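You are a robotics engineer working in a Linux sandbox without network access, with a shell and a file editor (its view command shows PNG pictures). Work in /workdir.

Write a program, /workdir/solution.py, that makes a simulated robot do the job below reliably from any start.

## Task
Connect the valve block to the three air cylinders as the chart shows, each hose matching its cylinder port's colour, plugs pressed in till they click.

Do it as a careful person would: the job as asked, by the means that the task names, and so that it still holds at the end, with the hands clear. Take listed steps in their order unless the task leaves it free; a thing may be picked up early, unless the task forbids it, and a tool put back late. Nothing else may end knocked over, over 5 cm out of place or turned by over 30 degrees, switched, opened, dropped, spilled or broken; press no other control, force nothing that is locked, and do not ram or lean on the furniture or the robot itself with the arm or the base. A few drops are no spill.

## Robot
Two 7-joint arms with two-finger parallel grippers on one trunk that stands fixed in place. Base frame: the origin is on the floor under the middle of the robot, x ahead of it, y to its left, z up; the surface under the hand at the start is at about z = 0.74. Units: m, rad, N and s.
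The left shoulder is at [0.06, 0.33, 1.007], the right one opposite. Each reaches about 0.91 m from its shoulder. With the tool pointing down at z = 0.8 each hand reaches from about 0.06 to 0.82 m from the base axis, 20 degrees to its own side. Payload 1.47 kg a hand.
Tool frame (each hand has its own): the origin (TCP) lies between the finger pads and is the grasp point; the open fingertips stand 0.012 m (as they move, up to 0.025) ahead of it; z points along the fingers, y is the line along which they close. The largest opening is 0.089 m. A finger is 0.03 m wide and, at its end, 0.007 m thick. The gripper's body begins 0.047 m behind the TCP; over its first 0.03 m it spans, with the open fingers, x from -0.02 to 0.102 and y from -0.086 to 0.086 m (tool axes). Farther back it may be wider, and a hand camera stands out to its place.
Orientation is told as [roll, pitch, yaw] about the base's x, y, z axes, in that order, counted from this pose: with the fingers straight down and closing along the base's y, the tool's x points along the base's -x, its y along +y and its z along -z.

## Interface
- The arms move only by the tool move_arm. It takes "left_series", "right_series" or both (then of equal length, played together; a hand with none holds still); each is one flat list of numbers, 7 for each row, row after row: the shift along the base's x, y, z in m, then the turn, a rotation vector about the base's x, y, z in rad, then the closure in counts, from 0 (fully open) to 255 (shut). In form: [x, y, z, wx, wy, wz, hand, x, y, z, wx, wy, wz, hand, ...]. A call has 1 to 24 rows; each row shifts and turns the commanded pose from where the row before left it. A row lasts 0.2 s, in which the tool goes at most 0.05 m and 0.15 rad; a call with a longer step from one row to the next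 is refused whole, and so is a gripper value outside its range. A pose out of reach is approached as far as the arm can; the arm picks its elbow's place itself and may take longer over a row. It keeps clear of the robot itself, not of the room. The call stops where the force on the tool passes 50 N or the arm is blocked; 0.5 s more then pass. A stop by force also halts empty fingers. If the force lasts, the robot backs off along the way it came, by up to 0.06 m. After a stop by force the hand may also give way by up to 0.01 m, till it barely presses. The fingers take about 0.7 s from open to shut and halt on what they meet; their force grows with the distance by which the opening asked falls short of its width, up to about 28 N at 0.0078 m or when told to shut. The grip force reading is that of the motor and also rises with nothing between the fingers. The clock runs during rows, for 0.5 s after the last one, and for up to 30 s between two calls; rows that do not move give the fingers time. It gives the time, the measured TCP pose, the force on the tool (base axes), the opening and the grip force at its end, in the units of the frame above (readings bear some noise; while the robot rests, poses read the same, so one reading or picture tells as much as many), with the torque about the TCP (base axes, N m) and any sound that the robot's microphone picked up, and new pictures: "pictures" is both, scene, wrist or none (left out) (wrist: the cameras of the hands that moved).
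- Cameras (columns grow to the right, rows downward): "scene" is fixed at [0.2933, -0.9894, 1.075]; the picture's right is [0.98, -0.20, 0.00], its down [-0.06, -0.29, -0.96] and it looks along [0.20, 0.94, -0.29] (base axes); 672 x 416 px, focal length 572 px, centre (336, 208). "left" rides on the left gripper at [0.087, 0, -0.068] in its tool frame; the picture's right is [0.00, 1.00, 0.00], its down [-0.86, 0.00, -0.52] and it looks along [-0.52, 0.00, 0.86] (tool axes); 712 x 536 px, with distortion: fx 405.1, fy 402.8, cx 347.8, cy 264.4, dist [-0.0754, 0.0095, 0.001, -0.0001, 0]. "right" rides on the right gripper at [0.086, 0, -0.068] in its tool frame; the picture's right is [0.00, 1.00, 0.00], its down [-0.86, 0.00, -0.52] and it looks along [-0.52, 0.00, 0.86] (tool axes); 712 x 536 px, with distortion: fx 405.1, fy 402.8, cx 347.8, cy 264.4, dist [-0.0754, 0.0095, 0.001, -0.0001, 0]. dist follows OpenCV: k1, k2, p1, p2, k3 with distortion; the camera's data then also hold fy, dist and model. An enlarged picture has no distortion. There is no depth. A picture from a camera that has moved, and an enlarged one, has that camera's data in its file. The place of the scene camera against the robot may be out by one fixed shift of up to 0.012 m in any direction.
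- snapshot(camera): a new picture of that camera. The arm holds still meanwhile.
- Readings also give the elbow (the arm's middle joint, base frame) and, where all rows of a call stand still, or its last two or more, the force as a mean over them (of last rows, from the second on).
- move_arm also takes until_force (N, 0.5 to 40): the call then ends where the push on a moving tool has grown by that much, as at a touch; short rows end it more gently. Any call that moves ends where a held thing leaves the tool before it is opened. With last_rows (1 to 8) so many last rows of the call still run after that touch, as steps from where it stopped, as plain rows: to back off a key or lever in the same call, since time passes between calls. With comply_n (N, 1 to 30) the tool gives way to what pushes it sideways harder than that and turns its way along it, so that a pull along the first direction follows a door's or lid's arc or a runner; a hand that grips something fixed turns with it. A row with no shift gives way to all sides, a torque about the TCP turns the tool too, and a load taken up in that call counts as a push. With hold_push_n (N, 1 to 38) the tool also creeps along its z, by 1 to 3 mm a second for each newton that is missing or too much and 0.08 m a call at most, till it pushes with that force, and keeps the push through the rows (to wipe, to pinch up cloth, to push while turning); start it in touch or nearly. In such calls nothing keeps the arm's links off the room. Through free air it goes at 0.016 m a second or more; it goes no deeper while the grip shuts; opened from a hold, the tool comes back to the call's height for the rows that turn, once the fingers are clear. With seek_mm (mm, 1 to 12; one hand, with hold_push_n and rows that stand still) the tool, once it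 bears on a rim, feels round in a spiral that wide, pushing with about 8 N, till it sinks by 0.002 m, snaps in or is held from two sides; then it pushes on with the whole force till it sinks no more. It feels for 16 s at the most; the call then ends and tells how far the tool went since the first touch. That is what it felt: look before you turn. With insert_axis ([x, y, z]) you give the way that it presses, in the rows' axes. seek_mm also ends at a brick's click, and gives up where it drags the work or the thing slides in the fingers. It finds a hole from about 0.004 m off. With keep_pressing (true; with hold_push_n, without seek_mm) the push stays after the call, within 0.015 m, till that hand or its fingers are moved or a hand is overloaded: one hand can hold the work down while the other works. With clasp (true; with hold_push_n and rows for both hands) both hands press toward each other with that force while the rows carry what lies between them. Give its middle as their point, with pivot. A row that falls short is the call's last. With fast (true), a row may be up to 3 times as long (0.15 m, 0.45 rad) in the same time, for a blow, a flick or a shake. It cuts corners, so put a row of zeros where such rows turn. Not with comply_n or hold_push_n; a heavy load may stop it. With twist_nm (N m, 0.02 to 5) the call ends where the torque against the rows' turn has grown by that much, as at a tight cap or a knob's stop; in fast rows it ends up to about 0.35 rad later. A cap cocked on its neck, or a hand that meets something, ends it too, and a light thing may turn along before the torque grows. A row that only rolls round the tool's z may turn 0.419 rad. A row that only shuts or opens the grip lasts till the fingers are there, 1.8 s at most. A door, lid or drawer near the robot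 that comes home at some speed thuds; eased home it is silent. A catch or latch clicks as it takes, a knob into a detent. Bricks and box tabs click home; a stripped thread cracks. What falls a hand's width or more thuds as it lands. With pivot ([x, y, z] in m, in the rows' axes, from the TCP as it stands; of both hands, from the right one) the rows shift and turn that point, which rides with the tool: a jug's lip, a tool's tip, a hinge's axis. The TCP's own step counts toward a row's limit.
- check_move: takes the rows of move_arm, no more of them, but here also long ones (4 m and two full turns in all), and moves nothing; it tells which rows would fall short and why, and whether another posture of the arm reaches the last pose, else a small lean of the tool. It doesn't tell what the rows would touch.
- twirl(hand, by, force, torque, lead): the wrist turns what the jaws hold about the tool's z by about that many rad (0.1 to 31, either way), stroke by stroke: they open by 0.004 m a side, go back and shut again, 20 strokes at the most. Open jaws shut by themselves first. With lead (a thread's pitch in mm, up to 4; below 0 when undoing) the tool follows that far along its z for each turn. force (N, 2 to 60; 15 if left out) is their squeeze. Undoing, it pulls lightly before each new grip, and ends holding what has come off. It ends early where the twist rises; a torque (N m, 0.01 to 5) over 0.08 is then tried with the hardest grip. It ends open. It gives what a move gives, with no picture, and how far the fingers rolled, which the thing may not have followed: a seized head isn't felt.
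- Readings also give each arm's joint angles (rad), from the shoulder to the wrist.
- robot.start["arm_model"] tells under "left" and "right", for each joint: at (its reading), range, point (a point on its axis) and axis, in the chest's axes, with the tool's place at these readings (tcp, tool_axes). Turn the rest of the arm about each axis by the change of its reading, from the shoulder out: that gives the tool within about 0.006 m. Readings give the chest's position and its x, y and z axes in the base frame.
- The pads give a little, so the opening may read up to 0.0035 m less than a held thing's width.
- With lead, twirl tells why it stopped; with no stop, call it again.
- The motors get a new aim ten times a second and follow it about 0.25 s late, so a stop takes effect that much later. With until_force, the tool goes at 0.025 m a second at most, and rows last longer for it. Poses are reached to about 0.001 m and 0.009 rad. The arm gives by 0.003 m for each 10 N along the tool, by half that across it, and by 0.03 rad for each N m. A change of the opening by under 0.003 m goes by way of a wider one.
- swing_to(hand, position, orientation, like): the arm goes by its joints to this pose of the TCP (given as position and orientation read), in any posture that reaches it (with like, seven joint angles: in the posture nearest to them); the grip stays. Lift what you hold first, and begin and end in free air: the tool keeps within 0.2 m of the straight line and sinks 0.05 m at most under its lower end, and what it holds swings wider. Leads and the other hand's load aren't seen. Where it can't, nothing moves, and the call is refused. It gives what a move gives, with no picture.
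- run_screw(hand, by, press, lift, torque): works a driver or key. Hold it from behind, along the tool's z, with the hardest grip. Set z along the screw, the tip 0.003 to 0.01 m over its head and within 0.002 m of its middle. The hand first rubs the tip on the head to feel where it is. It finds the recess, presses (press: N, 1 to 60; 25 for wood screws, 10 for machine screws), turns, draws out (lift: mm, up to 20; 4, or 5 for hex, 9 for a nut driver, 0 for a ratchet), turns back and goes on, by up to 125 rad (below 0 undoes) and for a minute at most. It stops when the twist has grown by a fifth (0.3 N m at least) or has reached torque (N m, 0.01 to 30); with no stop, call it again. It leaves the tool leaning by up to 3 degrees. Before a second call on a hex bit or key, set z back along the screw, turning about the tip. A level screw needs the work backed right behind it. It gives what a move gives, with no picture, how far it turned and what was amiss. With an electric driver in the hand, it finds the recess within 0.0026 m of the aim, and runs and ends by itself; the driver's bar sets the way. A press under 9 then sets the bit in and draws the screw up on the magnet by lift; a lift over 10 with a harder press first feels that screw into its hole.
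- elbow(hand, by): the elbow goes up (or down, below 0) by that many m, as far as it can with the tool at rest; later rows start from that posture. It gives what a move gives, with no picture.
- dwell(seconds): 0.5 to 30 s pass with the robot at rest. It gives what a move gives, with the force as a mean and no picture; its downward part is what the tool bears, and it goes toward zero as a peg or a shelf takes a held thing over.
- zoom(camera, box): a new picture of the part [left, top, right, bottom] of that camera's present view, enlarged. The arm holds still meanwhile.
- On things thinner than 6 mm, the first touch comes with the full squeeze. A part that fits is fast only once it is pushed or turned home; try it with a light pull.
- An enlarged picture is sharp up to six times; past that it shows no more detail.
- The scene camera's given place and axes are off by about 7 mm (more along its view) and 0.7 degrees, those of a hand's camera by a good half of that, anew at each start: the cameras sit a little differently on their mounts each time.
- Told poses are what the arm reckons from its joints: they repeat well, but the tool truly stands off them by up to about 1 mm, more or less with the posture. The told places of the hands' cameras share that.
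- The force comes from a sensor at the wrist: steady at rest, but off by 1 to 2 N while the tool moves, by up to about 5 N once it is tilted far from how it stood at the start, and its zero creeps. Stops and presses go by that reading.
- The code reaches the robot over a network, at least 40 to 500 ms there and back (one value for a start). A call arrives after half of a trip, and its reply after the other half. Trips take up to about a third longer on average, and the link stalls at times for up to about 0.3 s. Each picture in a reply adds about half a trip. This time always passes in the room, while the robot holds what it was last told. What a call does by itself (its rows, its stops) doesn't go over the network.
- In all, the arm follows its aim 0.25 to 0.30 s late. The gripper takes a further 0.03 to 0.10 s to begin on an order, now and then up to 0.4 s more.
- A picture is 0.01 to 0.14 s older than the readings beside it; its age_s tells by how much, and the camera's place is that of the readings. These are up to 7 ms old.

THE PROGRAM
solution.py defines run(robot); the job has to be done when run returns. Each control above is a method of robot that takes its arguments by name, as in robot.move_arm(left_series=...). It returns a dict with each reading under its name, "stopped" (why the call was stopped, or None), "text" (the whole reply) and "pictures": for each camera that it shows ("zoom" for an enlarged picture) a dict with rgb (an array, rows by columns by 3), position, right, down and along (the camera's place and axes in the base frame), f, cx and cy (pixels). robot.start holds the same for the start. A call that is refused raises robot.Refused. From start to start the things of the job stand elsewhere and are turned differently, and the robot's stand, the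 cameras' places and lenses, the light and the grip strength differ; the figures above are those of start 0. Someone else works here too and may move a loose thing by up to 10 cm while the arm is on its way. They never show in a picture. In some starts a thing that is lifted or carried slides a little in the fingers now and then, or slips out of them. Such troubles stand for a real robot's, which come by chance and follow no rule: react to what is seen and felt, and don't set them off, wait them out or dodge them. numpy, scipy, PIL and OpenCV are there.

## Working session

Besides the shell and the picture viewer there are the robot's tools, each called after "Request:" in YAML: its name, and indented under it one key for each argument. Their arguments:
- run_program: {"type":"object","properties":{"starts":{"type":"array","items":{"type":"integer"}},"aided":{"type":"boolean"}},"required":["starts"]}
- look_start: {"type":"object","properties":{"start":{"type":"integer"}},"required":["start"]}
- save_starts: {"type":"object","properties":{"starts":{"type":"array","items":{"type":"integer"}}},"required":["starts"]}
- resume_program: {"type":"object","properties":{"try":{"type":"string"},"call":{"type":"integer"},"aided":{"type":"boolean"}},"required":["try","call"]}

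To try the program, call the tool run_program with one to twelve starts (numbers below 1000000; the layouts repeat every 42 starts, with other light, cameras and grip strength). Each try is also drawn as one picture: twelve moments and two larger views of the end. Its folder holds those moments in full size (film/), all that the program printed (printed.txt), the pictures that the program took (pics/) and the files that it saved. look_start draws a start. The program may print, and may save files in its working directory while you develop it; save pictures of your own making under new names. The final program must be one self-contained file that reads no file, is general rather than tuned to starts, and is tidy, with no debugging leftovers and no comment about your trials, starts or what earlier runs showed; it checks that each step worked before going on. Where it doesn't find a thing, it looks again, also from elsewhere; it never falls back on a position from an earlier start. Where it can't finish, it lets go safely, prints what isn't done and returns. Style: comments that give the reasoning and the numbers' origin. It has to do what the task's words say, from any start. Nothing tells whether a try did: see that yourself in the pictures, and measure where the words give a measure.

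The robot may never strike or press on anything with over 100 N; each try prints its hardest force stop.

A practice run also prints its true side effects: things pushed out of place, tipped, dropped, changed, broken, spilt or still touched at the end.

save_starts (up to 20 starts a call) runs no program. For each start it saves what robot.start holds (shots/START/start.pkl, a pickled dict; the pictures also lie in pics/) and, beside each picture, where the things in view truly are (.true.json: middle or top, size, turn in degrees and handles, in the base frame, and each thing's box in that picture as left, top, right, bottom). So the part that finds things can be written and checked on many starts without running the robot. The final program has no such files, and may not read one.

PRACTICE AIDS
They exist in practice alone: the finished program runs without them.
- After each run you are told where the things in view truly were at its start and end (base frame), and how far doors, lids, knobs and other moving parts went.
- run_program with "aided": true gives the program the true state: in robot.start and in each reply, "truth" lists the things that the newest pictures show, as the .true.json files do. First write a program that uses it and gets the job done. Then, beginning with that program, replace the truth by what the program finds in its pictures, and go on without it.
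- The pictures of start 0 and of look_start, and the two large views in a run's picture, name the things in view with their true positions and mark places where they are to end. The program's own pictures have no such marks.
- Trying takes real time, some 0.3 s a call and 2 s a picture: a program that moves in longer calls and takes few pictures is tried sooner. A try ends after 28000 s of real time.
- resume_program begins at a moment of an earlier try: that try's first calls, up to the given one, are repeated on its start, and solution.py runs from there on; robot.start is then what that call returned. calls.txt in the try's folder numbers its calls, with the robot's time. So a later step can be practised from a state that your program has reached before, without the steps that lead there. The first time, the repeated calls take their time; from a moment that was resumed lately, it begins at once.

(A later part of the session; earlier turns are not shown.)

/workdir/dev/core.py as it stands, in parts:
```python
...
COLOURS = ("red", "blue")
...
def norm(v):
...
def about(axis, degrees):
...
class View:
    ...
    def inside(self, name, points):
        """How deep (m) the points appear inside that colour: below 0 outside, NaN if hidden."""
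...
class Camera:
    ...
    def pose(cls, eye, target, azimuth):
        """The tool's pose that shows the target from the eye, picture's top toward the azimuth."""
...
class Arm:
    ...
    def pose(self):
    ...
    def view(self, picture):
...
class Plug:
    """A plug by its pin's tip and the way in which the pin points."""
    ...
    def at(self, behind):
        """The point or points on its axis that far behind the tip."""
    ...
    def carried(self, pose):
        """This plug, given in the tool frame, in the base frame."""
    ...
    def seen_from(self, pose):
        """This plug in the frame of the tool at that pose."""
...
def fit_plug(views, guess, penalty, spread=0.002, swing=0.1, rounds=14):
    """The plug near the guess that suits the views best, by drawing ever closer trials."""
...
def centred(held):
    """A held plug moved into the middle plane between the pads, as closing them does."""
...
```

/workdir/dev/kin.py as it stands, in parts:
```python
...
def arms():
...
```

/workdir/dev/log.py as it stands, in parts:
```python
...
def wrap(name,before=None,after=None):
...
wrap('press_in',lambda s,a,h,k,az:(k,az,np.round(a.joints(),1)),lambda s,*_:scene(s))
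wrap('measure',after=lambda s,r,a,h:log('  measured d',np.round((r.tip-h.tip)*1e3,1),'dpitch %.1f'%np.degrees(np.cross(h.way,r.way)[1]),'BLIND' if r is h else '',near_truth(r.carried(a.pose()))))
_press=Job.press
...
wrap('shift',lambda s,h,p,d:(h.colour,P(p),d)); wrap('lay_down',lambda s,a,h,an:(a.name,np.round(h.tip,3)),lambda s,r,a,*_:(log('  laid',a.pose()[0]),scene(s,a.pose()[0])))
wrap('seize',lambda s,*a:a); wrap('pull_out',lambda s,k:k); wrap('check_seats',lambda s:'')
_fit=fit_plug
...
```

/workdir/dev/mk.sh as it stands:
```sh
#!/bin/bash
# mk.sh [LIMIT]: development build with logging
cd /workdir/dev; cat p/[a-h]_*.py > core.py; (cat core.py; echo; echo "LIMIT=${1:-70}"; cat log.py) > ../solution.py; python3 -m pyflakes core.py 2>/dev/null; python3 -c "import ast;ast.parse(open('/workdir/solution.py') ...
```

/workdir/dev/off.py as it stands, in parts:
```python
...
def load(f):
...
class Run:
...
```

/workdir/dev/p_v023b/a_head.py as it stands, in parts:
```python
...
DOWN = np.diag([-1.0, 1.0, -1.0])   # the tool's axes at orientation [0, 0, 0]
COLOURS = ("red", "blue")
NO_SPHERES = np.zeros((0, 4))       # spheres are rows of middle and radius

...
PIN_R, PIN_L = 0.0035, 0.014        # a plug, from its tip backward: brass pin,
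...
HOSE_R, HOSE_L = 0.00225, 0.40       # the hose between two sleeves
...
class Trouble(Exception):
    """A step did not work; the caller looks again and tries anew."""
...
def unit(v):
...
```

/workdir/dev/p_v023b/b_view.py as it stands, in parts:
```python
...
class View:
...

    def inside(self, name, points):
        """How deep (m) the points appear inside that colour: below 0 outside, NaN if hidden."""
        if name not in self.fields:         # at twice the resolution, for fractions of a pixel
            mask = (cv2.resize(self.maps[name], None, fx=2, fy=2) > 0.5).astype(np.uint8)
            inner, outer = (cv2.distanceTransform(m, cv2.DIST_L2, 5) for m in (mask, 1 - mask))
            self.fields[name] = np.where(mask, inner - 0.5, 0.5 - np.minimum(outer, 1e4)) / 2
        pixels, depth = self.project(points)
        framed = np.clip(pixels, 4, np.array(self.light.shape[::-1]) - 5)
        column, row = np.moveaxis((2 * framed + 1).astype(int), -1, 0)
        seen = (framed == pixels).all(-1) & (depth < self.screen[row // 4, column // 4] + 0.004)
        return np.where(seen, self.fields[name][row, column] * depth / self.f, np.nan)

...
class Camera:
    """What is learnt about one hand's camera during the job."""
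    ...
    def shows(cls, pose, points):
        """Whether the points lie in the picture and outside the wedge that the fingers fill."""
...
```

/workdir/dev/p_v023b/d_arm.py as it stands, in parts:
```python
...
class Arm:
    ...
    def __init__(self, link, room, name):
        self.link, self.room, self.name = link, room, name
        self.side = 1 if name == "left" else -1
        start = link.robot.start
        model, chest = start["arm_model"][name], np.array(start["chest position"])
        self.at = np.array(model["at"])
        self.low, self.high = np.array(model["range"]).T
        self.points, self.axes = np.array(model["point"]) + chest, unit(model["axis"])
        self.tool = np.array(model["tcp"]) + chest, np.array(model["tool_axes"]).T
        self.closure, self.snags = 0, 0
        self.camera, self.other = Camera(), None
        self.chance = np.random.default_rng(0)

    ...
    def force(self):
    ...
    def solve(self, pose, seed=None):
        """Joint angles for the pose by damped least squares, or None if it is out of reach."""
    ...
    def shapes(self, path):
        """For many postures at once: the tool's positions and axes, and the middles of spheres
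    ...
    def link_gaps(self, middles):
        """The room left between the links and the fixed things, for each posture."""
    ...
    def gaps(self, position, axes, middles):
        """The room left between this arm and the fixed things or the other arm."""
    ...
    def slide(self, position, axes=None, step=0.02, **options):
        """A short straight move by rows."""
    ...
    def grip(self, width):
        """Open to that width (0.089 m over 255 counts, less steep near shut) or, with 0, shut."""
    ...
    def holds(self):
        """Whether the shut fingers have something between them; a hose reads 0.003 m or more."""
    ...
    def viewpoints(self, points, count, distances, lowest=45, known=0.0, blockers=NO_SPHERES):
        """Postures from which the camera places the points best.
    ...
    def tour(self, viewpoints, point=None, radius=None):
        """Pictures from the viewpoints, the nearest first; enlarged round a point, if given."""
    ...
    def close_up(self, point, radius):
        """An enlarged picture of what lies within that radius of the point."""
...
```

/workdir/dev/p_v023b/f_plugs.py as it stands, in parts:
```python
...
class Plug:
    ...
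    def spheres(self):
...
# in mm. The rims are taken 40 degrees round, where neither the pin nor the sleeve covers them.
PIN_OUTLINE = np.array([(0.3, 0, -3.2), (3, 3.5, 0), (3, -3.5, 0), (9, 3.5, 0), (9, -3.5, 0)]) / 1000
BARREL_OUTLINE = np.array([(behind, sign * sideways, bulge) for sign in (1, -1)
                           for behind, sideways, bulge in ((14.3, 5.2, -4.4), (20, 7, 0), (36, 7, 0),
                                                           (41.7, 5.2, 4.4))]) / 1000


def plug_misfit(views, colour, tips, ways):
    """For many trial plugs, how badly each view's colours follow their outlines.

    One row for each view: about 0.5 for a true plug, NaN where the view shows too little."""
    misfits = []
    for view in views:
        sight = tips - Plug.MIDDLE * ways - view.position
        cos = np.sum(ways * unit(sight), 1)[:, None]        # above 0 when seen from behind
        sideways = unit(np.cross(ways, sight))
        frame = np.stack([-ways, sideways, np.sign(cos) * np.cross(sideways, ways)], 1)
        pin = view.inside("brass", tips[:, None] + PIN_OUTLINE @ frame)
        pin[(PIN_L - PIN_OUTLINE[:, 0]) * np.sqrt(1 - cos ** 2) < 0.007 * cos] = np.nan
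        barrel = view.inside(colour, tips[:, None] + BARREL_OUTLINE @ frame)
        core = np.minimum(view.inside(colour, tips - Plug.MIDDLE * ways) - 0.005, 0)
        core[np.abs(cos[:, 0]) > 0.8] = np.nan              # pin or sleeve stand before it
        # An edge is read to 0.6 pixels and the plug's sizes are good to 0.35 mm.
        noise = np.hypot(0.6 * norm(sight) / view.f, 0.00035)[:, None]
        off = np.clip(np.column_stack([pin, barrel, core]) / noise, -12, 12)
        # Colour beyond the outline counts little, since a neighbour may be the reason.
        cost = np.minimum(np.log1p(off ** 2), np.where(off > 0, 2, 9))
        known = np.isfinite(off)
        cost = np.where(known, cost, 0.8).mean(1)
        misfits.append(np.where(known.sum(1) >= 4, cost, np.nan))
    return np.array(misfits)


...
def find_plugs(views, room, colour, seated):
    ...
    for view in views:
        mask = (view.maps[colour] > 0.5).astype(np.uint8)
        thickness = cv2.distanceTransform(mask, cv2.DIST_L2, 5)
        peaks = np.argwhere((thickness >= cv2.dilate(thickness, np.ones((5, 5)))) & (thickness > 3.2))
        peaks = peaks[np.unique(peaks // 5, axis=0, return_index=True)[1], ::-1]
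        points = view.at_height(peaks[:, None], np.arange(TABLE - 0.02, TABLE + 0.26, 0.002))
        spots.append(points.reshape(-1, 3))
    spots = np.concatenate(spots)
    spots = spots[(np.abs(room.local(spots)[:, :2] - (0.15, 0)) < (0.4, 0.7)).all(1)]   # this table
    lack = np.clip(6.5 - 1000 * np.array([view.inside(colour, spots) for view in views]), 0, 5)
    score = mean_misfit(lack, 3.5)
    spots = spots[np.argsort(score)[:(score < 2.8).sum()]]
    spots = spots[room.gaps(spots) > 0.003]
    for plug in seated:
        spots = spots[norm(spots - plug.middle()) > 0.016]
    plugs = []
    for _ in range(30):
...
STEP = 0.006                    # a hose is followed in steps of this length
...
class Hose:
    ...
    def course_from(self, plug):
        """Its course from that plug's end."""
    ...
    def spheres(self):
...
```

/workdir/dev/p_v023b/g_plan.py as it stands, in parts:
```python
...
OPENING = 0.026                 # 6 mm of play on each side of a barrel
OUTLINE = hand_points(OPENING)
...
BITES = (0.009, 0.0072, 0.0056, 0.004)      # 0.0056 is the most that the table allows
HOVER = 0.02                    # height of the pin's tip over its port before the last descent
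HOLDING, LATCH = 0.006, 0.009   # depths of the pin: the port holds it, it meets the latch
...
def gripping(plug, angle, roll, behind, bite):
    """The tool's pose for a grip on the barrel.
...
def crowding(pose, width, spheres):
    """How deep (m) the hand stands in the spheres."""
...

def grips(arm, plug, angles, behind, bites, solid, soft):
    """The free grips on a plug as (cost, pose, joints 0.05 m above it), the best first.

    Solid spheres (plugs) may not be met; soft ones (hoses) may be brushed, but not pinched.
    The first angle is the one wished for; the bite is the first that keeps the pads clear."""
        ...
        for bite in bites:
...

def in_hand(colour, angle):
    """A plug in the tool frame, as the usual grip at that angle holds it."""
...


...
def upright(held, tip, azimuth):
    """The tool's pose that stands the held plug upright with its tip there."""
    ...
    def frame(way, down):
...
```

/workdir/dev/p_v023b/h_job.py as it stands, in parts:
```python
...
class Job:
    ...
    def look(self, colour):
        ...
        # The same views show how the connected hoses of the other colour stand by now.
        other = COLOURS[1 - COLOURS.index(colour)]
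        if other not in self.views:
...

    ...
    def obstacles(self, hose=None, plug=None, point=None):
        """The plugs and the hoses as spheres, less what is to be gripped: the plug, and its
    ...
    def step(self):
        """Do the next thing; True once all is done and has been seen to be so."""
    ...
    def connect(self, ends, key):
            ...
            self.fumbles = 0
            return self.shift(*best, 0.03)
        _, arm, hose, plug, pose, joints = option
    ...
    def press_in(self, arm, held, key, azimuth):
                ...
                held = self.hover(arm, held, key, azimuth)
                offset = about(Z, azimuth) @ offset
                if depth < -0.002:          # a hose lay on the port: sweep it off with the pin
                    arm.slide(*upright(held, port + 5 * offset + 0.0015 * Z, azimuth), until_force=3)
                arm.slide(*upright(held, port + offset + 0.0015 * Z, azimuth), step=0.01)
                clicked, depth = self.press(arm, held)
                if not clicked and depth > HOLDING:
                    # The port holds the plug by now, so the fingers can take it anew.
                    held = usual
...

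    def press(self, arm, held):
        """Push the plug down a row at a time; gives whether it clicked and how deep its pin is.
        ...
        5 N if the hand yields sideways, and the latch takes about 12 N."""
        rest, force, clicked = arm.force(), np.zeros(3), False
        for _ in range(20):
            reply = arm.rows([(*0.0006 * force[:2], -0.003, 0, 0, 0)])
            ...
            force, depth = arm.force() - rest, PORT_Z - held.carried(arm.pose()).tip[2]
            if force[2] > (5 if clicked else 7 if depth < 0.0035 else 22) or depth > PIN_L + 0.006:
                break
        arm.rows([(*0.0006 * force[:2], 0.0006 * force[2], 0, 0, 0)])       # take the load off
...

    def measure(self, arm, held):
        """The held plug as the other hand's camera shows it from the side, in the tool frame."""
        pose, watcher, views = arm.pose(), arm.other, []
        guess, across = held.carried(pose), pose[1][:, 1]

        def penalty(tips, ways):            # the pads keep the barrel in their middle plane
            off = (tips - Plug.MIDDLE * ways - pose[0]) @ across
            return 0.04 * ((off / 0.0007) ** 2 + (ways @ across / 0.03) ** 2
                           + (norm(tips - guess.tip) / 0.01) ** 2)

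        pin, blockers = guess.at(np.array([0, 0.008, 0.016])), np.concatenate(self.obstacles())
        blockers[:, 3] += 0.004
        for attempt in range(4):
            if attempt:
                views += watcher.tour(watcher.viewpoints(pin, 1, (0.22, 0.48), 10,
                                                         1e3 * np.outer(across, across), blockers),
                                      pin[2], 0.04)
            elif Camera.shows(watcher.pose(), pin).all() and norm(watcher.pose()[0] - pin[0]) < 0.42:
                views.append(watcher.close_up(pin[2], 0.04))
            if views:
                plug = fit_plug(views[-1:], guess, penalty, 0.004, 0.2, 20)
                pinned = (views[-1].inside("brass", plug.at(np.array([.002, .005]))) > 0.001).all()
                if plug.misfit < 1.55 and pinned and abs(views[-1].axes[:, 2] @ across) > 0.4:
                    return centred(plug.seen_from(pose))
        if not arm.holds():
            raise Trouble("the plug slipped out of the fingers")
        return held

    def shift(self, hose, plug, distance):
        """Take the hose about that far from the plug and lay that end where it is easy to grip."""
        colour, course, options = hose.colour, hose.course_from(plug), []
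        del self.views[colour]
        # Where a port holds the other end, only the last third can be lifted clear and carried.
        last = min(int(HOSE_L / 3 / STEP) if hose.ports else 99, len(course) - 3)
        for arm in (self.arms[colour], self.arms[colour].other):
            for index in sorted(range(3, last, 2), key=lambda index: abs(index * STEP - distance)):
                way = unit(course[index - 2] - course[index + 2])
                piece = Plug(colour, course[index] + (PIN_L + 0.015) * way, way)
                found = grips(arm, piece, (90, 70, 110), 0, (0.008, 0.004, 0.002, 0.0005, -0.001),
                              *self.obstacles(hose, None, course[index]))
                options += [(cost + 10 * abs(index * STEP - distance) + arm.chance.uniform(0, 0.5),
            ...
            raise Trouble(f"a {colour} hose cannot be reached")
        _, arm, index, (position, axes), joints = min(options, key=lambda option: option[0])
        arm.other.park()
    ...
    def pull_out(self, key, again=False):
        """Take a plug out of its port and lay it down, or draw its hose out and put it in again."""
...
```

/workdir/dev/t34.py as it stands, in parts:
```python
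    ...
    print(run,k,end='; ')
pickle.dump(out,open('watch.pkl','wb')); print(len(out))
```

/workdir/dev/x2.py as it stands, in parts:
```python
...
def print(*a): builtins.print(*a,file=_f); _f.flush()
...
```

```bash
cd /workdir/dev; cat > t35.py <<'E'
from off import *
import core
W=pickle.load(open('watch.pkl','rb')); runs={}; rows=[]
half=int(sys.argv[1]); P0,B0=core.PIN_OUTLINE,core.BARREL_OUTLINE
P1=np.array([(0.3,0,-3.2)]*2+[(b,s*3.5,0) for b in(1.5,5,8.5,12) for s in(1,-1)])/1000
B1=np.array([(b,s*w,u) for s in(1,-1) for b,w,u in((14.3,5.2,-4.4),(16,7,0),(22,7,0),(28,7,0),(34,7,0),(40,7,0),(41.7,5.2,4.4))])/1000
for i,(run,n,c,tip,way) in enumerate(W):
    if i%2!=half: continue
    R=runs.get(run) or runs.setdefault(run,Run(run)); R.at(n); v=R.view(n); arm=R.arm[R.by[n]['camera']].other; pose=arm.pose(); T=Plug(c,tip,way)
    rng=np.random.default_rng(i); h=centred(T.seen_from(pose)); S=about(Y,rng.normal(0,4)); m=h.at(.021)+rng.normal(0,.002,3)*(1,0,1); h=Plug(c,m+.021*S@h.way,S@h.way)
    guess,across=h.carried(pose),pose[1][:,1]
    res=[]
    for var in range(4):
        def penalty(tips, ways):
            off = (tips - Plug.MIDDLE * ways - pose[0]) @ across
            return 0.04 * ((off / 0.0007) ** 2 + (ways @ across / 0.03) ** 2 + (norm(tips - guess.tip) / 0.01) ** 2+(var>0)*(norm(ways-guess.way)/0.2)**2)
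        core.PIN_OUTLINE,core.BARREL_OUTLINE=(P1,B1) if var>1 else (P0,B0)
        if var==3:
            o=COLOURS[1-COLOURS.index(c)]; m=cv2.dilate((v.maps[o]>0.5).astype(np.uint8),np.ones((1,1)))[::2,::2]; v.screen[:m.shape[0],:m.shape[1]][m>0]=0
        p=fit_plug([v],guess,penalty,0.004,0.2,20)
        b=v.inside('brass',p.at(np.array([.002,.005,.008,.011])))
        pinned=(b[:2]>0.001).all(); ok=p.misfit<1.55 and pinned and abs(v.axes[:,2]@across)>0.4
        a=np.cross(across,Z); e=p.at(.021)-T.at(.021)
        res.append((ok,p.misfit,(b>0.001).sum(),e@a*1e3,e[2]*1e3,np.degrees(np.arccos(-p.way[2])-np.arccos(-T.way[2]))))
    rows.append((run,n,res))
pickle.dump(rows,open(f'w{half}.pkl','wb'))
E
cat > t36.py <<'E'
import pickle,numpy as np
rows=sorted(pickle.load(open('/workdir/dev/w0.pkl','rb'))+pickle.load(open('/workdir/dev/w1.pkl','rb')))
for var in range(len(rows[0][2])):
    A=np.array([r[2][var] for r in rows],float); ok=A[:,0]>0
    print(var,ok.sum(),len(A),'rms',np.sqrt((A[ok,3:6]**2).mean(0)).round(2),'median',np.median(A[ok,3:6],0).round(2),'misfit q',np.percentile(A[ok,1],[10,50,75,90]).round(2))
for r in rows:
    if any(x[0] and (abs(x[3])>1.5 or abs(x[4])>2.5 or abs(x[5])>5) for x in r[2]): print(r[0],r[1],*['| %d %.2f %d %.1f %.1f %.0f'%x for x in r[2]])
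E
export OMP_NUM_THREADS=1; python3 t35.py 0 & python3 t35.py 1; wait; python3 t36.py
```

```text
0 160 191 rms [1.32 0.83 3.09] median [ 0.21 -0.07 -0.29] misfit q [1.17 1.24 1.29 1.35]
1 159 191 rms [0.82 0.72 1.04] median [ 0.14 -0.12 -0.29] misfit q [1.17 1.24 1.29 1.33]
2 160 191 rms [0.78 0.75 1.22] median [ 0.18 -0.08 -0.34] misfit q [1.18 1.24 1.28 1.32]
3 158 191 rms [0.72 0.69 0.78] median [ 0.18 -0.1  -0.34] misfit q [1.18 1.24 1.28 1.31]
017_start15 668 | 1 1.31 3 0.5 -0.0 -0 | 1 1.32 3 0.5 0.2 -0 | 1 1.50 3 3.1 0.9 -9 | 1 1.30 2 0.4 0.1 -0
017_start21 119 | 1 1.19 3 1.5 -0.4 -1 | 1 1.19 3 1.6 -0.4 -1 | 1 1.18 3 1.6 -0.5 -1 | 1 1.18 3 1.6 -0.5 -1
017_start21 163 | 1 1.50 3 3.2 0.3 -5 | 1 1.52 3 3.7 0.2 -3 | 1 1.18 3 0.6 -0.8 -1 | 1 1.18 3 0.6 -0.8 -1
017_start5 261 | 1 1.27 3 2.2 -0.3 1 | 1 1.26 3 2.2 -0.3 1 | 1 1.26 3 2.3 0.0 1 | 1 1.26 3 2.3 0.0 1
017_start5 314 | 1 1.26 2 2.2 -0.4 -1 | 0 1.26 1 2.2 -0.4 -0 | 0 1.26 1 2.3 -0.5 -0 | 0 1.26 1 2.3 -0.5 -0
017_start9 172 | 1 1.45 3 1.3 0.4 6 | 1 1.33 3 -0.4 -0.4 0 | 1 1.30 3 -0.4 -0.2 -0 | 1 1.30 3 -0.4 -0.2 -0
017_start9 621 | 1 1.41 3 2.6 0.3 3 | 1 1.41 3 2.6 0.4 3 | 1 1.36 3 1.3 -0.1 0 | 1 1.36 3 1.3 -0.1 0
017_start9 626 | 1 1.24 3 1.8 -1.7 -0 | 1 1.25 3 1.7 -1.6 -0 | 1 1.29 3 1.7 -1.4 0 | 1 1.29 3 1.7 -1.4 -0
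017_start9 657 | 1 1.14 4 1.9 0.1 0 | 1 1.14 4 2.0 0.0 0 | 1 1.14 4 2.0 0.2 -0 | 1 1.14 4 2.0 0.2 -0
022_start24 261 | 1 1.28 3 1.8 0.2 0 | 1 1.28 3 1.8 0.2 1 | 1 1.22 4 2.1 -0.3 0 | 1 1.22 4 2.1 -0.3 0
022_start24 279 | 1 1.17 4 2.1 0.3 -0 | 1 1.17 4 2.0 0.2 -0 | 1 1.21 4 1.9 0.2 -0 | 1 1.21 4 1.9 0.2 -0
022_start24 288 | 1 1.17 4 1.9 -0.2 1 | 1 1.16 4 1.9 -0.2 1 | 1 1.19 4 1.8 -0.2 1 | 1 1.19 4 1.8 -0.2 1
022_start24 297 | 1 1.17 4 1.4 0.3 1 | 1 1.16 4 1.5 0.4 1 | 1 1.21 4 1.2 0.7 0 | 1 1.21 4 1.2 0.7 0
022_start3 167 | 1 1.19 3 -1.5 -0.0 -1 | 1 1.19 3 -1.4 -0.1 -1 | 1 1.21 3 -1.5 -0.1 -1 | 1 1.21 3 -1.5 -0.1 -1
022_start34 519 | 1 1.29 4 -1.5 -0.5 1 | 1 1.29 4 -1.5 -0.6 1 | 1 1.23 4 -0.9 -0.5 -0 | 1 1.24 4 -0.9 -0.5 -0
022_start7 535 | 1 1.44 2 1.7 1.1 5 | 1 1.45 2 1.7 0.9 5 | 1 1.54 2 2.2 0.5 6 | 1 1.29 2 0.3 1.1 0
022_start7 945 | 1 1.36 2 5.4 1.0 -18 | 1 1.32 2 -0.2 -1.1 -1 | 1 1.32 2 -0.2 -1.2 -0 | 1 1.32 2 -0.2 -1.3 -0
022_start7 955 | 1 1.34 2 8.4 1.8 -23 | 1 1.32 2 0.4 -1.1 1 | 1 1.33 2 0.3 -0.9 1 | 1 1.33 2 0.2 -0.7 1
023_start5 287 | 1 1.49 2 6.3 5.1 13 | 0 1.46 2 0.1 2.9 -1 | 0 1.54 1 2.9 6.0 2 | 0 1.30 1 0.1 0.3 0
023_start5 291 | 1 1.44 2 6.1 1.0 -16 | 1 1.45 2 1.6 0.1 -2 | 1 1.48 2 1.4 -0.3 -1 | 1 1.25 2 1.4 -0.3 -1
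023_start5 295 | 0 1.47 2 1.1 0.6 -1 | 0 1.47 2 1.1 0.6 -1 | 1 1.48 2 0.3 3.5 -1 | 0 1.27 1 1.2 0.5 -1
```

```bash
cd /workdir/dev; cat t28.py; cat t33.py | head -50
```

```text
"replay every look with the present finder"
from off import *
for run in sys.argv[1:]:
    R=Run(run); print(run,np.round(R.room.origin,4),*[np.round(a.camera.error[13]*1e3,1) for a in R.arm.values()]); dz=[]
    for k,l in enumerate(R.looks[:14]):
        ns=R.look_ns(k)[:6]; job=R.at(l['upto']); col=l['look']; V=[R.view(n) for n in ns]; T=[t for t in R.truth(R.look_ns(k)) if t.colour==col]
        seated=job.standing_plugs(col); P=find_plugs(V,job.room,col,seated)
        H=find_hoses(V,job.room,seated+P[:7-len(seated)],lambda a,b:job.expected(a,b,[]))
        miss=[np.round(job.room.local(t.at(.021)),2).tolist() for t in T if min([norm(p.at(.021)-t.at(.021)) for p in P+seated]+[9])>0.006]
        for p in P:
            f=fit_plug(V,p,lambda t,w:0); t=min(T,key=lambda t:norm(f.at(.021)-t.at(.021)),default=None)
            if t is not None and norm(f.at(.021)-t.at(.021))<0.005: dz.append(f.at(.021)-t.at(.021))
        print('  ',l['upto'],col,len(seated),len(P),'|',' '.join('%s%d:%.0f'%('S'*len(h.ports),len(h.plugs),h.margin) for h in H),'| pinless',[np.round(job.room.local(p.middle()),2).tolist() for p in P if sum(pin_seen(v,p)[0] for v in V)<2],'missed',miss,flush=True)
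    print('  err',np.round(np.mean(dz,0)*1e3,1),np.round(np.std(dz,0)*1e3,1))
"why grips on free ends are ruled out"
from off import *
def why(arm,plug,angles,behind,bites,solid,soft,opening=OPENING):
    solid,soft=(s[norm(s[:,:3]-plug.tip)<0.3] for s in (solid,soft)); both=np.concatenate([solid,soft]); best=0; O=hand_points(opening)
    for angle,roll,bite in itertools.product(angles,range(-180,180,15),bites):
        pose=position,axes=gripping(plug,angle,roll,behind,bite)
        if axes[2,2]>=-0.45: continue
        if arm.room.gaps(position+O@axes.T).min()<=0.001: continue
        best=max(best,1); above=[(position+h*Z,axes) for h in(0,.012,.025,.05)]
        if any(crowding(p,opening,solid)>0.001 for p in above): continue
        best=max(best,2)
        if any(arm.room.gaps(p+O@axes.T).min()<0.001 for p,_ in above[1:]): continue
        best=max(best,3)
        local=np.abs((both[:,:3]-position)@axes-(0,0,0.004))-(.015,opening/2,.021)
        if (both[:,3]-local.max(1)).max(initial=0)>0.001: continue
        best=max(best,4); j=arm.solve(pose); high=None if j is None else arm.solve(above[-1],j)
        if high is None: continue
        best=max(best,5)
        if arm.link_gaps(arm.shapes([j,high])[2]).min()<0.005: continue
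        return 'ok'
    return ['room','solid','lift','between','reach','links'][best]
for run in sys.argv[1:]:
    R=Run(run); last=None
    for l in R.looks:
        if l['upto']>700: break
        job=R.at(l['upto'])
        for h in job.hoses[l['look']]:
            if len(h.ports)==1 and len(h.plugs)==2:
                p=next(p for p in h.plugs if not p.port)
                if last is not None and norm(last-p.tip)<0.01: continue
                last=p.tip; arm=job.arms[p.colour]; ob=job.obstacles(h,p,p.at(.04))
                r=why(arm,p,ANGLES,BEHIND,BITES,*ob)
                if r!='ok': r=' '.join([r,'| behind:',why(arm,p,ANGLES,0.009,BITES,*ob),'bite:',why(arm,p,ANGLES,BEHIND,(0.002,),*ob),'narrow:',why(arm,p,ANGLES,BEHIND,BITES,*ob,0.02),'steep:',why(arm,p,(76,84),BEHIND,BITES,*ob),'other:',why(arm.other,p,ANGLES,BEHIND,BITES,*ob)])
                print(run[:3],run[9:],l['upto'],h.ports[0][0][0]+str(h.ports[0][1]),np.round(job.room.local(p.middle()),2).tolist(),np.round(p.way,1).tolist(),r,flush=True)
```

```bash
cd /workdir/dev; python3 - <<'E'
import re
def sub(f,a,b):
    s=open(f).read(); assert s.count(a)==1,(f,a,s.count(a)); open(f,'w').write(s.replace(a,b))
sub('p/d_arm.py','''        self.low, self.high = np.array(model["range"]).T
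''','''        self.low, self.high = np.array(model["range"]).T
        self.low[1] = -0.7                  # farther back the elbow would near the wall
''')
sub('p/f_plugs.py','''PIN_OUTLINE = np.array([(0.3, 0, -3.2), (3, 3.5, 0), (3, -3.5, 0), (9, 3.5, 0), (9, -3.5, 0)]) / 1000
BARREL_OUTLINE = np.array([(behind, sign * sideways, bulge) for sign in (1, -1)
                           for behind, sideways, bulge in ((14.3, 5.2, -4.4), (20, 7, 0), (36, 7, 0),
                                                           (41.7, 5.2, 4.4))]) / 1000
''','''PIN_SIDE = [(0.3, 0, -3.2)] + [(behind, 3.5, 0) for behind in (1.5, 5, 8.5, 12)]
BARREL_SIDE = [(14.3, 5.2, -4.4), (41.7, 5.2, 4.4)] + [(behind, 7, 0) for behind in range(16, 41, 6)]
PIN_OUTLINE, BARREL_OUTLINE = (np.concatenate([side, np.multiply(side, (1, -1, 1))]) / 1000
                               for side in (PIN_SIDE, BARREL_SIDE))
''')
sub('p/f_plugs.py','known.sum(1) >= 4,','known.sum(1) >= 7,')
sub('p/b_view.py','''    def inside(self, name, points):''','''    def overlook(self, colour):
        """From now on what has that colour counts as hiding all else."""
        mask = self.maps[colour][::2, ::2] > 0.5
        self.screen[:mask.shape[0], :mask.shape[1]][mask] = 0
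        return self

    def inside(self, name, points):''')
s=open('p/g_plan.py').read(); a=s.index('def grips('); b=s.index('def in_hand(')
s=s[:a]+'''def pinching(pose, spheres):
    """Whether any of the spheres lies between the pads' faces, and might be taken along."""
    local = np.abs((spheres[:, :3] - pose[0]) @ pose[1] - (0, 0, 0.004)) - (.015, OPENING / 2, .021)
    return (spheres[:, 3] - local.max(1)).max(initial=0) > 0.001


def grips(arm, plug, angles, behind, bites, solid, soft):
    """The free grips on a plug as (cost, pose, joints 0.05 m above it), the best first.

    Solid spheres (plugs) may not be met; soft ones (hoses) may be brushed at a cost.
    Angles and bites come in the order of preference; the last bite is a makeshift."""
    solid, soft = (s[norm(s[:, :3] - plug.tip) < 0.3] for s in (solid, soft))
    found = []
    for angle, roll in itertools.product(angles, range(-180, 180, 15)):
        options = []
        for rank, bite in enumerate(bites):
            pose = position, axes = gripping(plug, angle, roll, behind, bite)
            above = [position + height * Z for height in (0, 0.012, 0.025, 0.05)]
            if axes[2, 2] < -0.45 and not pinching(pose, solid) and all(
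                    arm.room.gaps(point + OUTLINE @ axes.T).min() > 0.001
                    and crowding((point, axes), OPENING, solid) < 0.001 for point in above):
                near = soft[norm(soft[:, :3] - position) < 0.04]
                options.append((0.1 * rank + (bite == bites[-1]) + 2 * pinching(pose, soft)
                                + 60 * crowding(pose, OPENING, soft)
                                + 200 * crowding(pose, OPENING, near), pose))
        if not options:
            continue
        cost, (position, axes) = min(options, key=lambda option: option[0])
        joints = arm.solve((position, axes))
        high = None if joints is None else arm.solve((position + 0.05 * Z, axes), joints)
        if high is not None and arm.link_gaps(arm.shapes([joints, high])[2]).min() > 0.005:
            found.append((cost + abs(angle - angles[0]) / 20 + abs(axes[2, 1]), (position, axes), high))
    return sorted(found, key=lambda grip: grip[0])


'''+s[b:]
open('p/g_plan.py','w').write(s)
s=open('p/h_job.py').read()
a=s.index('    def measure('); b=s.index('        _, arm, index, (position, axes), joints = min(')
s=s[:a]+'''    def measure(self, arm, held):
        """The held plug as the other hand's camera shows it from the side, in the tool frame."""
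        pose, watcher, fits = arm.pose(), arm.other, []
        guess, across = held.carried(pose), pose[1][:, 1]

        def penalty(tips, ways):            # the pads keep the barrel in their middle plane
            off = (tips - Plug.MIDDLE * ways - pose[0]) @ across
            return 0.04 * ((off / 0.0007) ** 2 + (ways @ across / 0.03) ** 2
                           + (norm(tips - guess.tip) / 0.01) ** 2 + (norm(ways - guess.way) / 0.2) ** 2)

        pin, blockers = guess.at(np.array([0, 0.008, 0.016])), np.concatenate(self.obstacles())
        blockers[:, 3] += 0.004
        for attempt in range(4):
            views = []
            if attempt:
                views = watcher.tour(watcher.viewpoints(pin, 1, (0.22, 0.48), 10,
                                                        1e3 * np.outer(across, across), blockers),
                                     pin[2], 0.04)
            elif Camera.shows(watcher.pose(), pin).all() and norm(watcher.pose()[0] - pin[0]) < 0.42:
                views = [watcher.close_up(pin[2], 0.04)]
            for view in views:
                if abs(view.axes[:, 2] @ across) > 0.4:
                    plug = fit_plug([view.overlook(OPPOSITE[held.colour])], guess, penalty, 0.004, 0.2, 20)
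                    fits.append(plug)
                    if plug.misfit < 1.4 and (view.inside("brass", plug.at(np.array([.002, .005]))) > 0.001).all():
                        return centred(plug.seen_from(pose))
                # Something hides the pin, so the next line of sight has to be another.
                blockers = np.vstack([blockers, (*pin[1] + 0.1 * unit(view.position - pin[1]), 0.025)])
        plug = min(fits, key=lambda plug: plug.misfit, default=guess)
        if plug.misfit > 1.6 or not arm.holds():
            raise Trouble("the plug is not where the fingers should hold it")
        return centred(plug.seen_from(pose))

    def shift(self, hose, plug, distance):
        """Take plug or hose, about that far from the barrel's face and in whatever way there is
        room for, and lay that end where it is easy to grip."""
        colour, options = hose.colour, []
        course = np.concatenate([plug.at(PIN_L + STEP * np.arange(6)), hose.course_from(plug)])
        del self.views[colour]
        # Where a port holds the other end, only the last third can be lifted clear and carried.
        last = min(6 + int(HOSE_L / 3 / STEP) if hose.ports else 99, len(course) - 3)
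        for arm in (self.arms[colour], self.arms[colour].other):
            for index in sorted([2, 4, *range(9, last, 2)], key=lambda k: abs(k * STEP - distance)):
                way = unit(course[index - 2] - course[index + 2])
                piece = Plug(colour, course[index] + (PIN_L + 0.015) * way, way)
                taken, bites = (plug, BITES + (0.002,)) if index < 6 else (None, HOSE_BITES)
                found = grips(arm, piece, (90, 70, 110), 0, bites, *self.obstacles(hose, taken, course[index]))
                options += [(cost + 10 * abs(index * STEP - distance) + arm.chance.uniform(0, 0.5),
                             arm, index, pose, joints) for cost, pose, joints in found[:1]]
                if sum(option[0] < 2.5 for option in options) == 5:
                    break
            if options:
                break
        else:
            if hose.ports:
                return self.pull_out(hose.ports[0], again=True)
            raise Trouble(f"a {colour} hose cannot be reached")
'''+s[b:]
open('p/h_job.py','w').write(s)
sub('p/g_plan.py','''HOVER = 0.02 ''','''HOSE_BITES = (0.008, 0.004, 0.002, 0.0005, -0.001)
HOVER = 0.02 ''')
sub('p/a_head.py','''COLOURS = ("red", "blue")
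''','''COLOURS, OPPOSITE = ("red", "blue"), {"red": "blue", "blue": "red"}
''')
sub('p/h_job.py','other = COLOURS[1 - COLOURS.index(colour)]','other = OPPOSITE[colour]')
sub('p/h_job.py','return self.shift(*best, 0.03)','return self.shift(*best, 0.012)')
sub('p/h_job.py','''                offset = about(Z, azimuth) @ offset
                if depth < -0.002:          # a hose lay on the port: sweep it off with the pin
                    arm.slide(*upright(held, port + 5 * offset + 0.0015 * Z, azimuth), until_force=3)
                arm.slide(*upright(held, port + offset + 0.0015 * Z, azimuth), step=0.01)
                clicked, depth = self.press(arm, held)
                if not clicked and depth > HOLDING:
''','''                if not -0.002 < depth < HOLDING:    # a hose may have lain under pin or barrel
                    self.sweep(arm, held, port, azimuth)
                aim = port + about(Z, azimuth) @ offset + 0.0015 * Z
                arm.slide(*upright(held, aim, azimuth), step=0.01)
                clicked, depth = self.press(arm, held)
                astray = norm((held.carried(arm.pose()).tip - port)[:2])
                if not clicked and depth > HOLDING and astray < 0.004:
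''')
sub('p/h_job.py','''    def press(self, arm, held):''','''    def sweep(self, arm, held, port, azimuth):
        """Push hoses away from the port with the pin, in a spiral just over the surface."""
        angles = np.linspace(0, 4 * np.pi, 25)
        spiral = 0.009 * np.minimum(angles / 6, 1) * np.exp(1j * angles)
        arm.slide(*upright(held, port + 0.002 * Z, azimuth), until_force=3)
        arm.rows([(step.real, step.imag, 0, 0, 0, 0) for step in np.diff(spiral)], until_force=5)

    def press(self, arm, held):''')
sub('p/h_job.py','''        rest, force, clicked = arm.force(), np.zeros(3), False
''','''        start, rest, force, clicked = arm.pose()[0], arm.force(), np.zeros(3), False
''')
sub('p/h_job.py','''            if force[2] > (5 if clicked else 7 if depth < 0.0035 else 22) or depth > PIN_L + 0.006:
''','''            if (force[2] > (5 if clicked else 7 if depth < 0.0035 else 22) or depth > PIN_L + 0.006
                    or norm((arm.pose()[0] - start)[:2]) > 0.006):
''')
sub('log.py',"'BLIND' if r is h else '',","")
sub('log.py',"wrap('seize',","wrap('sweep',lambda s,*a:''); wrap('seize',")
sub('log.py',"wrap('pull_out',lambda s,k:k)","wrap('pull_out',lambda s,k:k)")
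E
./mk.sh 80; export OMP_NUM_THREADS=1
(time python3 t28.py 023_start11 023_start22 023_start7 > a1.txt) 2>&1 | grep real & python3 t28.py 023_start24 023_start34 023_start5 > a2.txt; wait; cat a1.txt a2.txt | cut -c1-170
```

```text
1959 core.py
real	2m33.711s
023_start11 [ 0.5282 -0.1058  0.    ] -1.4 -3.1
   56 red 0 6 | 2:45 2:45 2:35 | pinless [] missed []
   70 blue 0 6 | 2:40 2:40 2:45 | pinless [] missed []
   125 red 1 5 | S2:35 2:45 2:45 | pinless [] missed []
   140 red 1 5 | S2:35 2:46 2:45 | pinless [] missed []
   157 red 1 5 | S2:36 2:45 2:45 | pinless [] missed []
   174 red 1 5 | S2:35 2:45 2:45 | pinless [] missed []
  err [ 0.1 -1.  -0.7] [0.5 0.5 0.3]
023_start22 [0.5286 0.0959 0.    ] -1.1 -2.3
   54 red 0 6 | 2:45 2:45 2:44 | pinless [] missed []
   67 blue 0 6 | 2:44 2:45 2:45 | pinless [] missed []
   118 red 1 5 | S2:53 2:46 2:45 | pinless [] missed []
   213 blue 1 5 | S2:37 2:45 2:46 | pinless [] missed []
   238 blue 1 5 | S2:39 2:49 2:45 | pinless [] missed []
  err [ 1.  -0.  -0.3] [0.6 0.5 0.7]
023_start7 [0.5782 0.0453 0.    ] -1.9 -2.8
   56 red 0 6 | 2:44 2:45 2:44 | pinless [] missed []
   69 blue 0 6 | 2:45 2:38 2:44 | pinless [] missed []
   118 red 1 5 | S2:38 2:45 2:45 | pinless [] missed []
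   149 red 1 6 | S2:39 2:35 2:36 | pinless [[0.08, -0.69, 0.93]] missed []
   170 red 1 5 | S2:39 2:45 2:33 | pinless [] missed []
   193 red 1 5 | S2:10 2:45 2:26 | pinless [] missed []
  err [ 0.3  0.3 -0.6] [0.6 0.6 0.4]
023_start24 [ 0.4283 -0.054   0.    ] -2.7 -2.2
   52 red 0 6 | 2:39 2:46 2:48 | pinless [] missed []
   72 blue 0 4 | 2:30 2:30 | pinless [] missed [[-0.09, 0.15, 0.75], [-0.16, 0.07, 0.73]]
   94 blue 0 5 | 2:35 2:33 1:33 | pinless [] missed [[-0.16, 0.07, 0.73]]
   163 red 1 5 | S2:39 2:45 2:45 | pinless [] missed []
   216 blue 0 6 | 2:45 2:28 2:28 | pinless [] missed []
  err [ 0.6  1.4 -1.1] [0.5 0.6 0.6]
023_start34 [ 0.5285 -0.1044  0.    ] -2.0 -3.2
   56 red 0 6 | 2:45 2:45 2:44 | pinless [] missed []
   72 blue 0 6 | 2:39 2:39 2:46 | pinless [] missed []
   122 red 1 5 | S2:39 2:45 2:44 | pinless [] missed []
   153 red 1 5 | S2:38 2:39 2:45 | pinless [] missed []
   243 blue 1 5 | S2:39 2:38 2:45 | pinless [] missed []
  err [ 0.6 -0.4 -1.5] [0.4 0.7 0.6]
023_start5 [0.5283 0.0438 0.    ] -1.9 -3.0
   52 red 0 6 | 2:45 2:44 2:45 | pinless [] missed []
   65 blue 0 6 | 2:45 2:44 2:45 | pinless [] missed []
   113 red 1 5 | S2:40 2:52 2:43 | pinless [] missed []
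   203 blue 1 5 | S2:10 2:31 2:35 | pinless [] missed []
   253 red 2 4 | SS2:39 2:45 2:44 | pinless [] missed []
  err [ 0.9 -1.4 -0.5] [0.7 0.4 0.5]
```

```bash
cd /workdir/dev; sed -i 's/< (0.4, 0.7)).all(1)\]   # this table/< (0.4, 0.64)).all(1)]  # this table/' p/f_plugs.py; ./mk.sh 70
```

```text
1959 core.py
```

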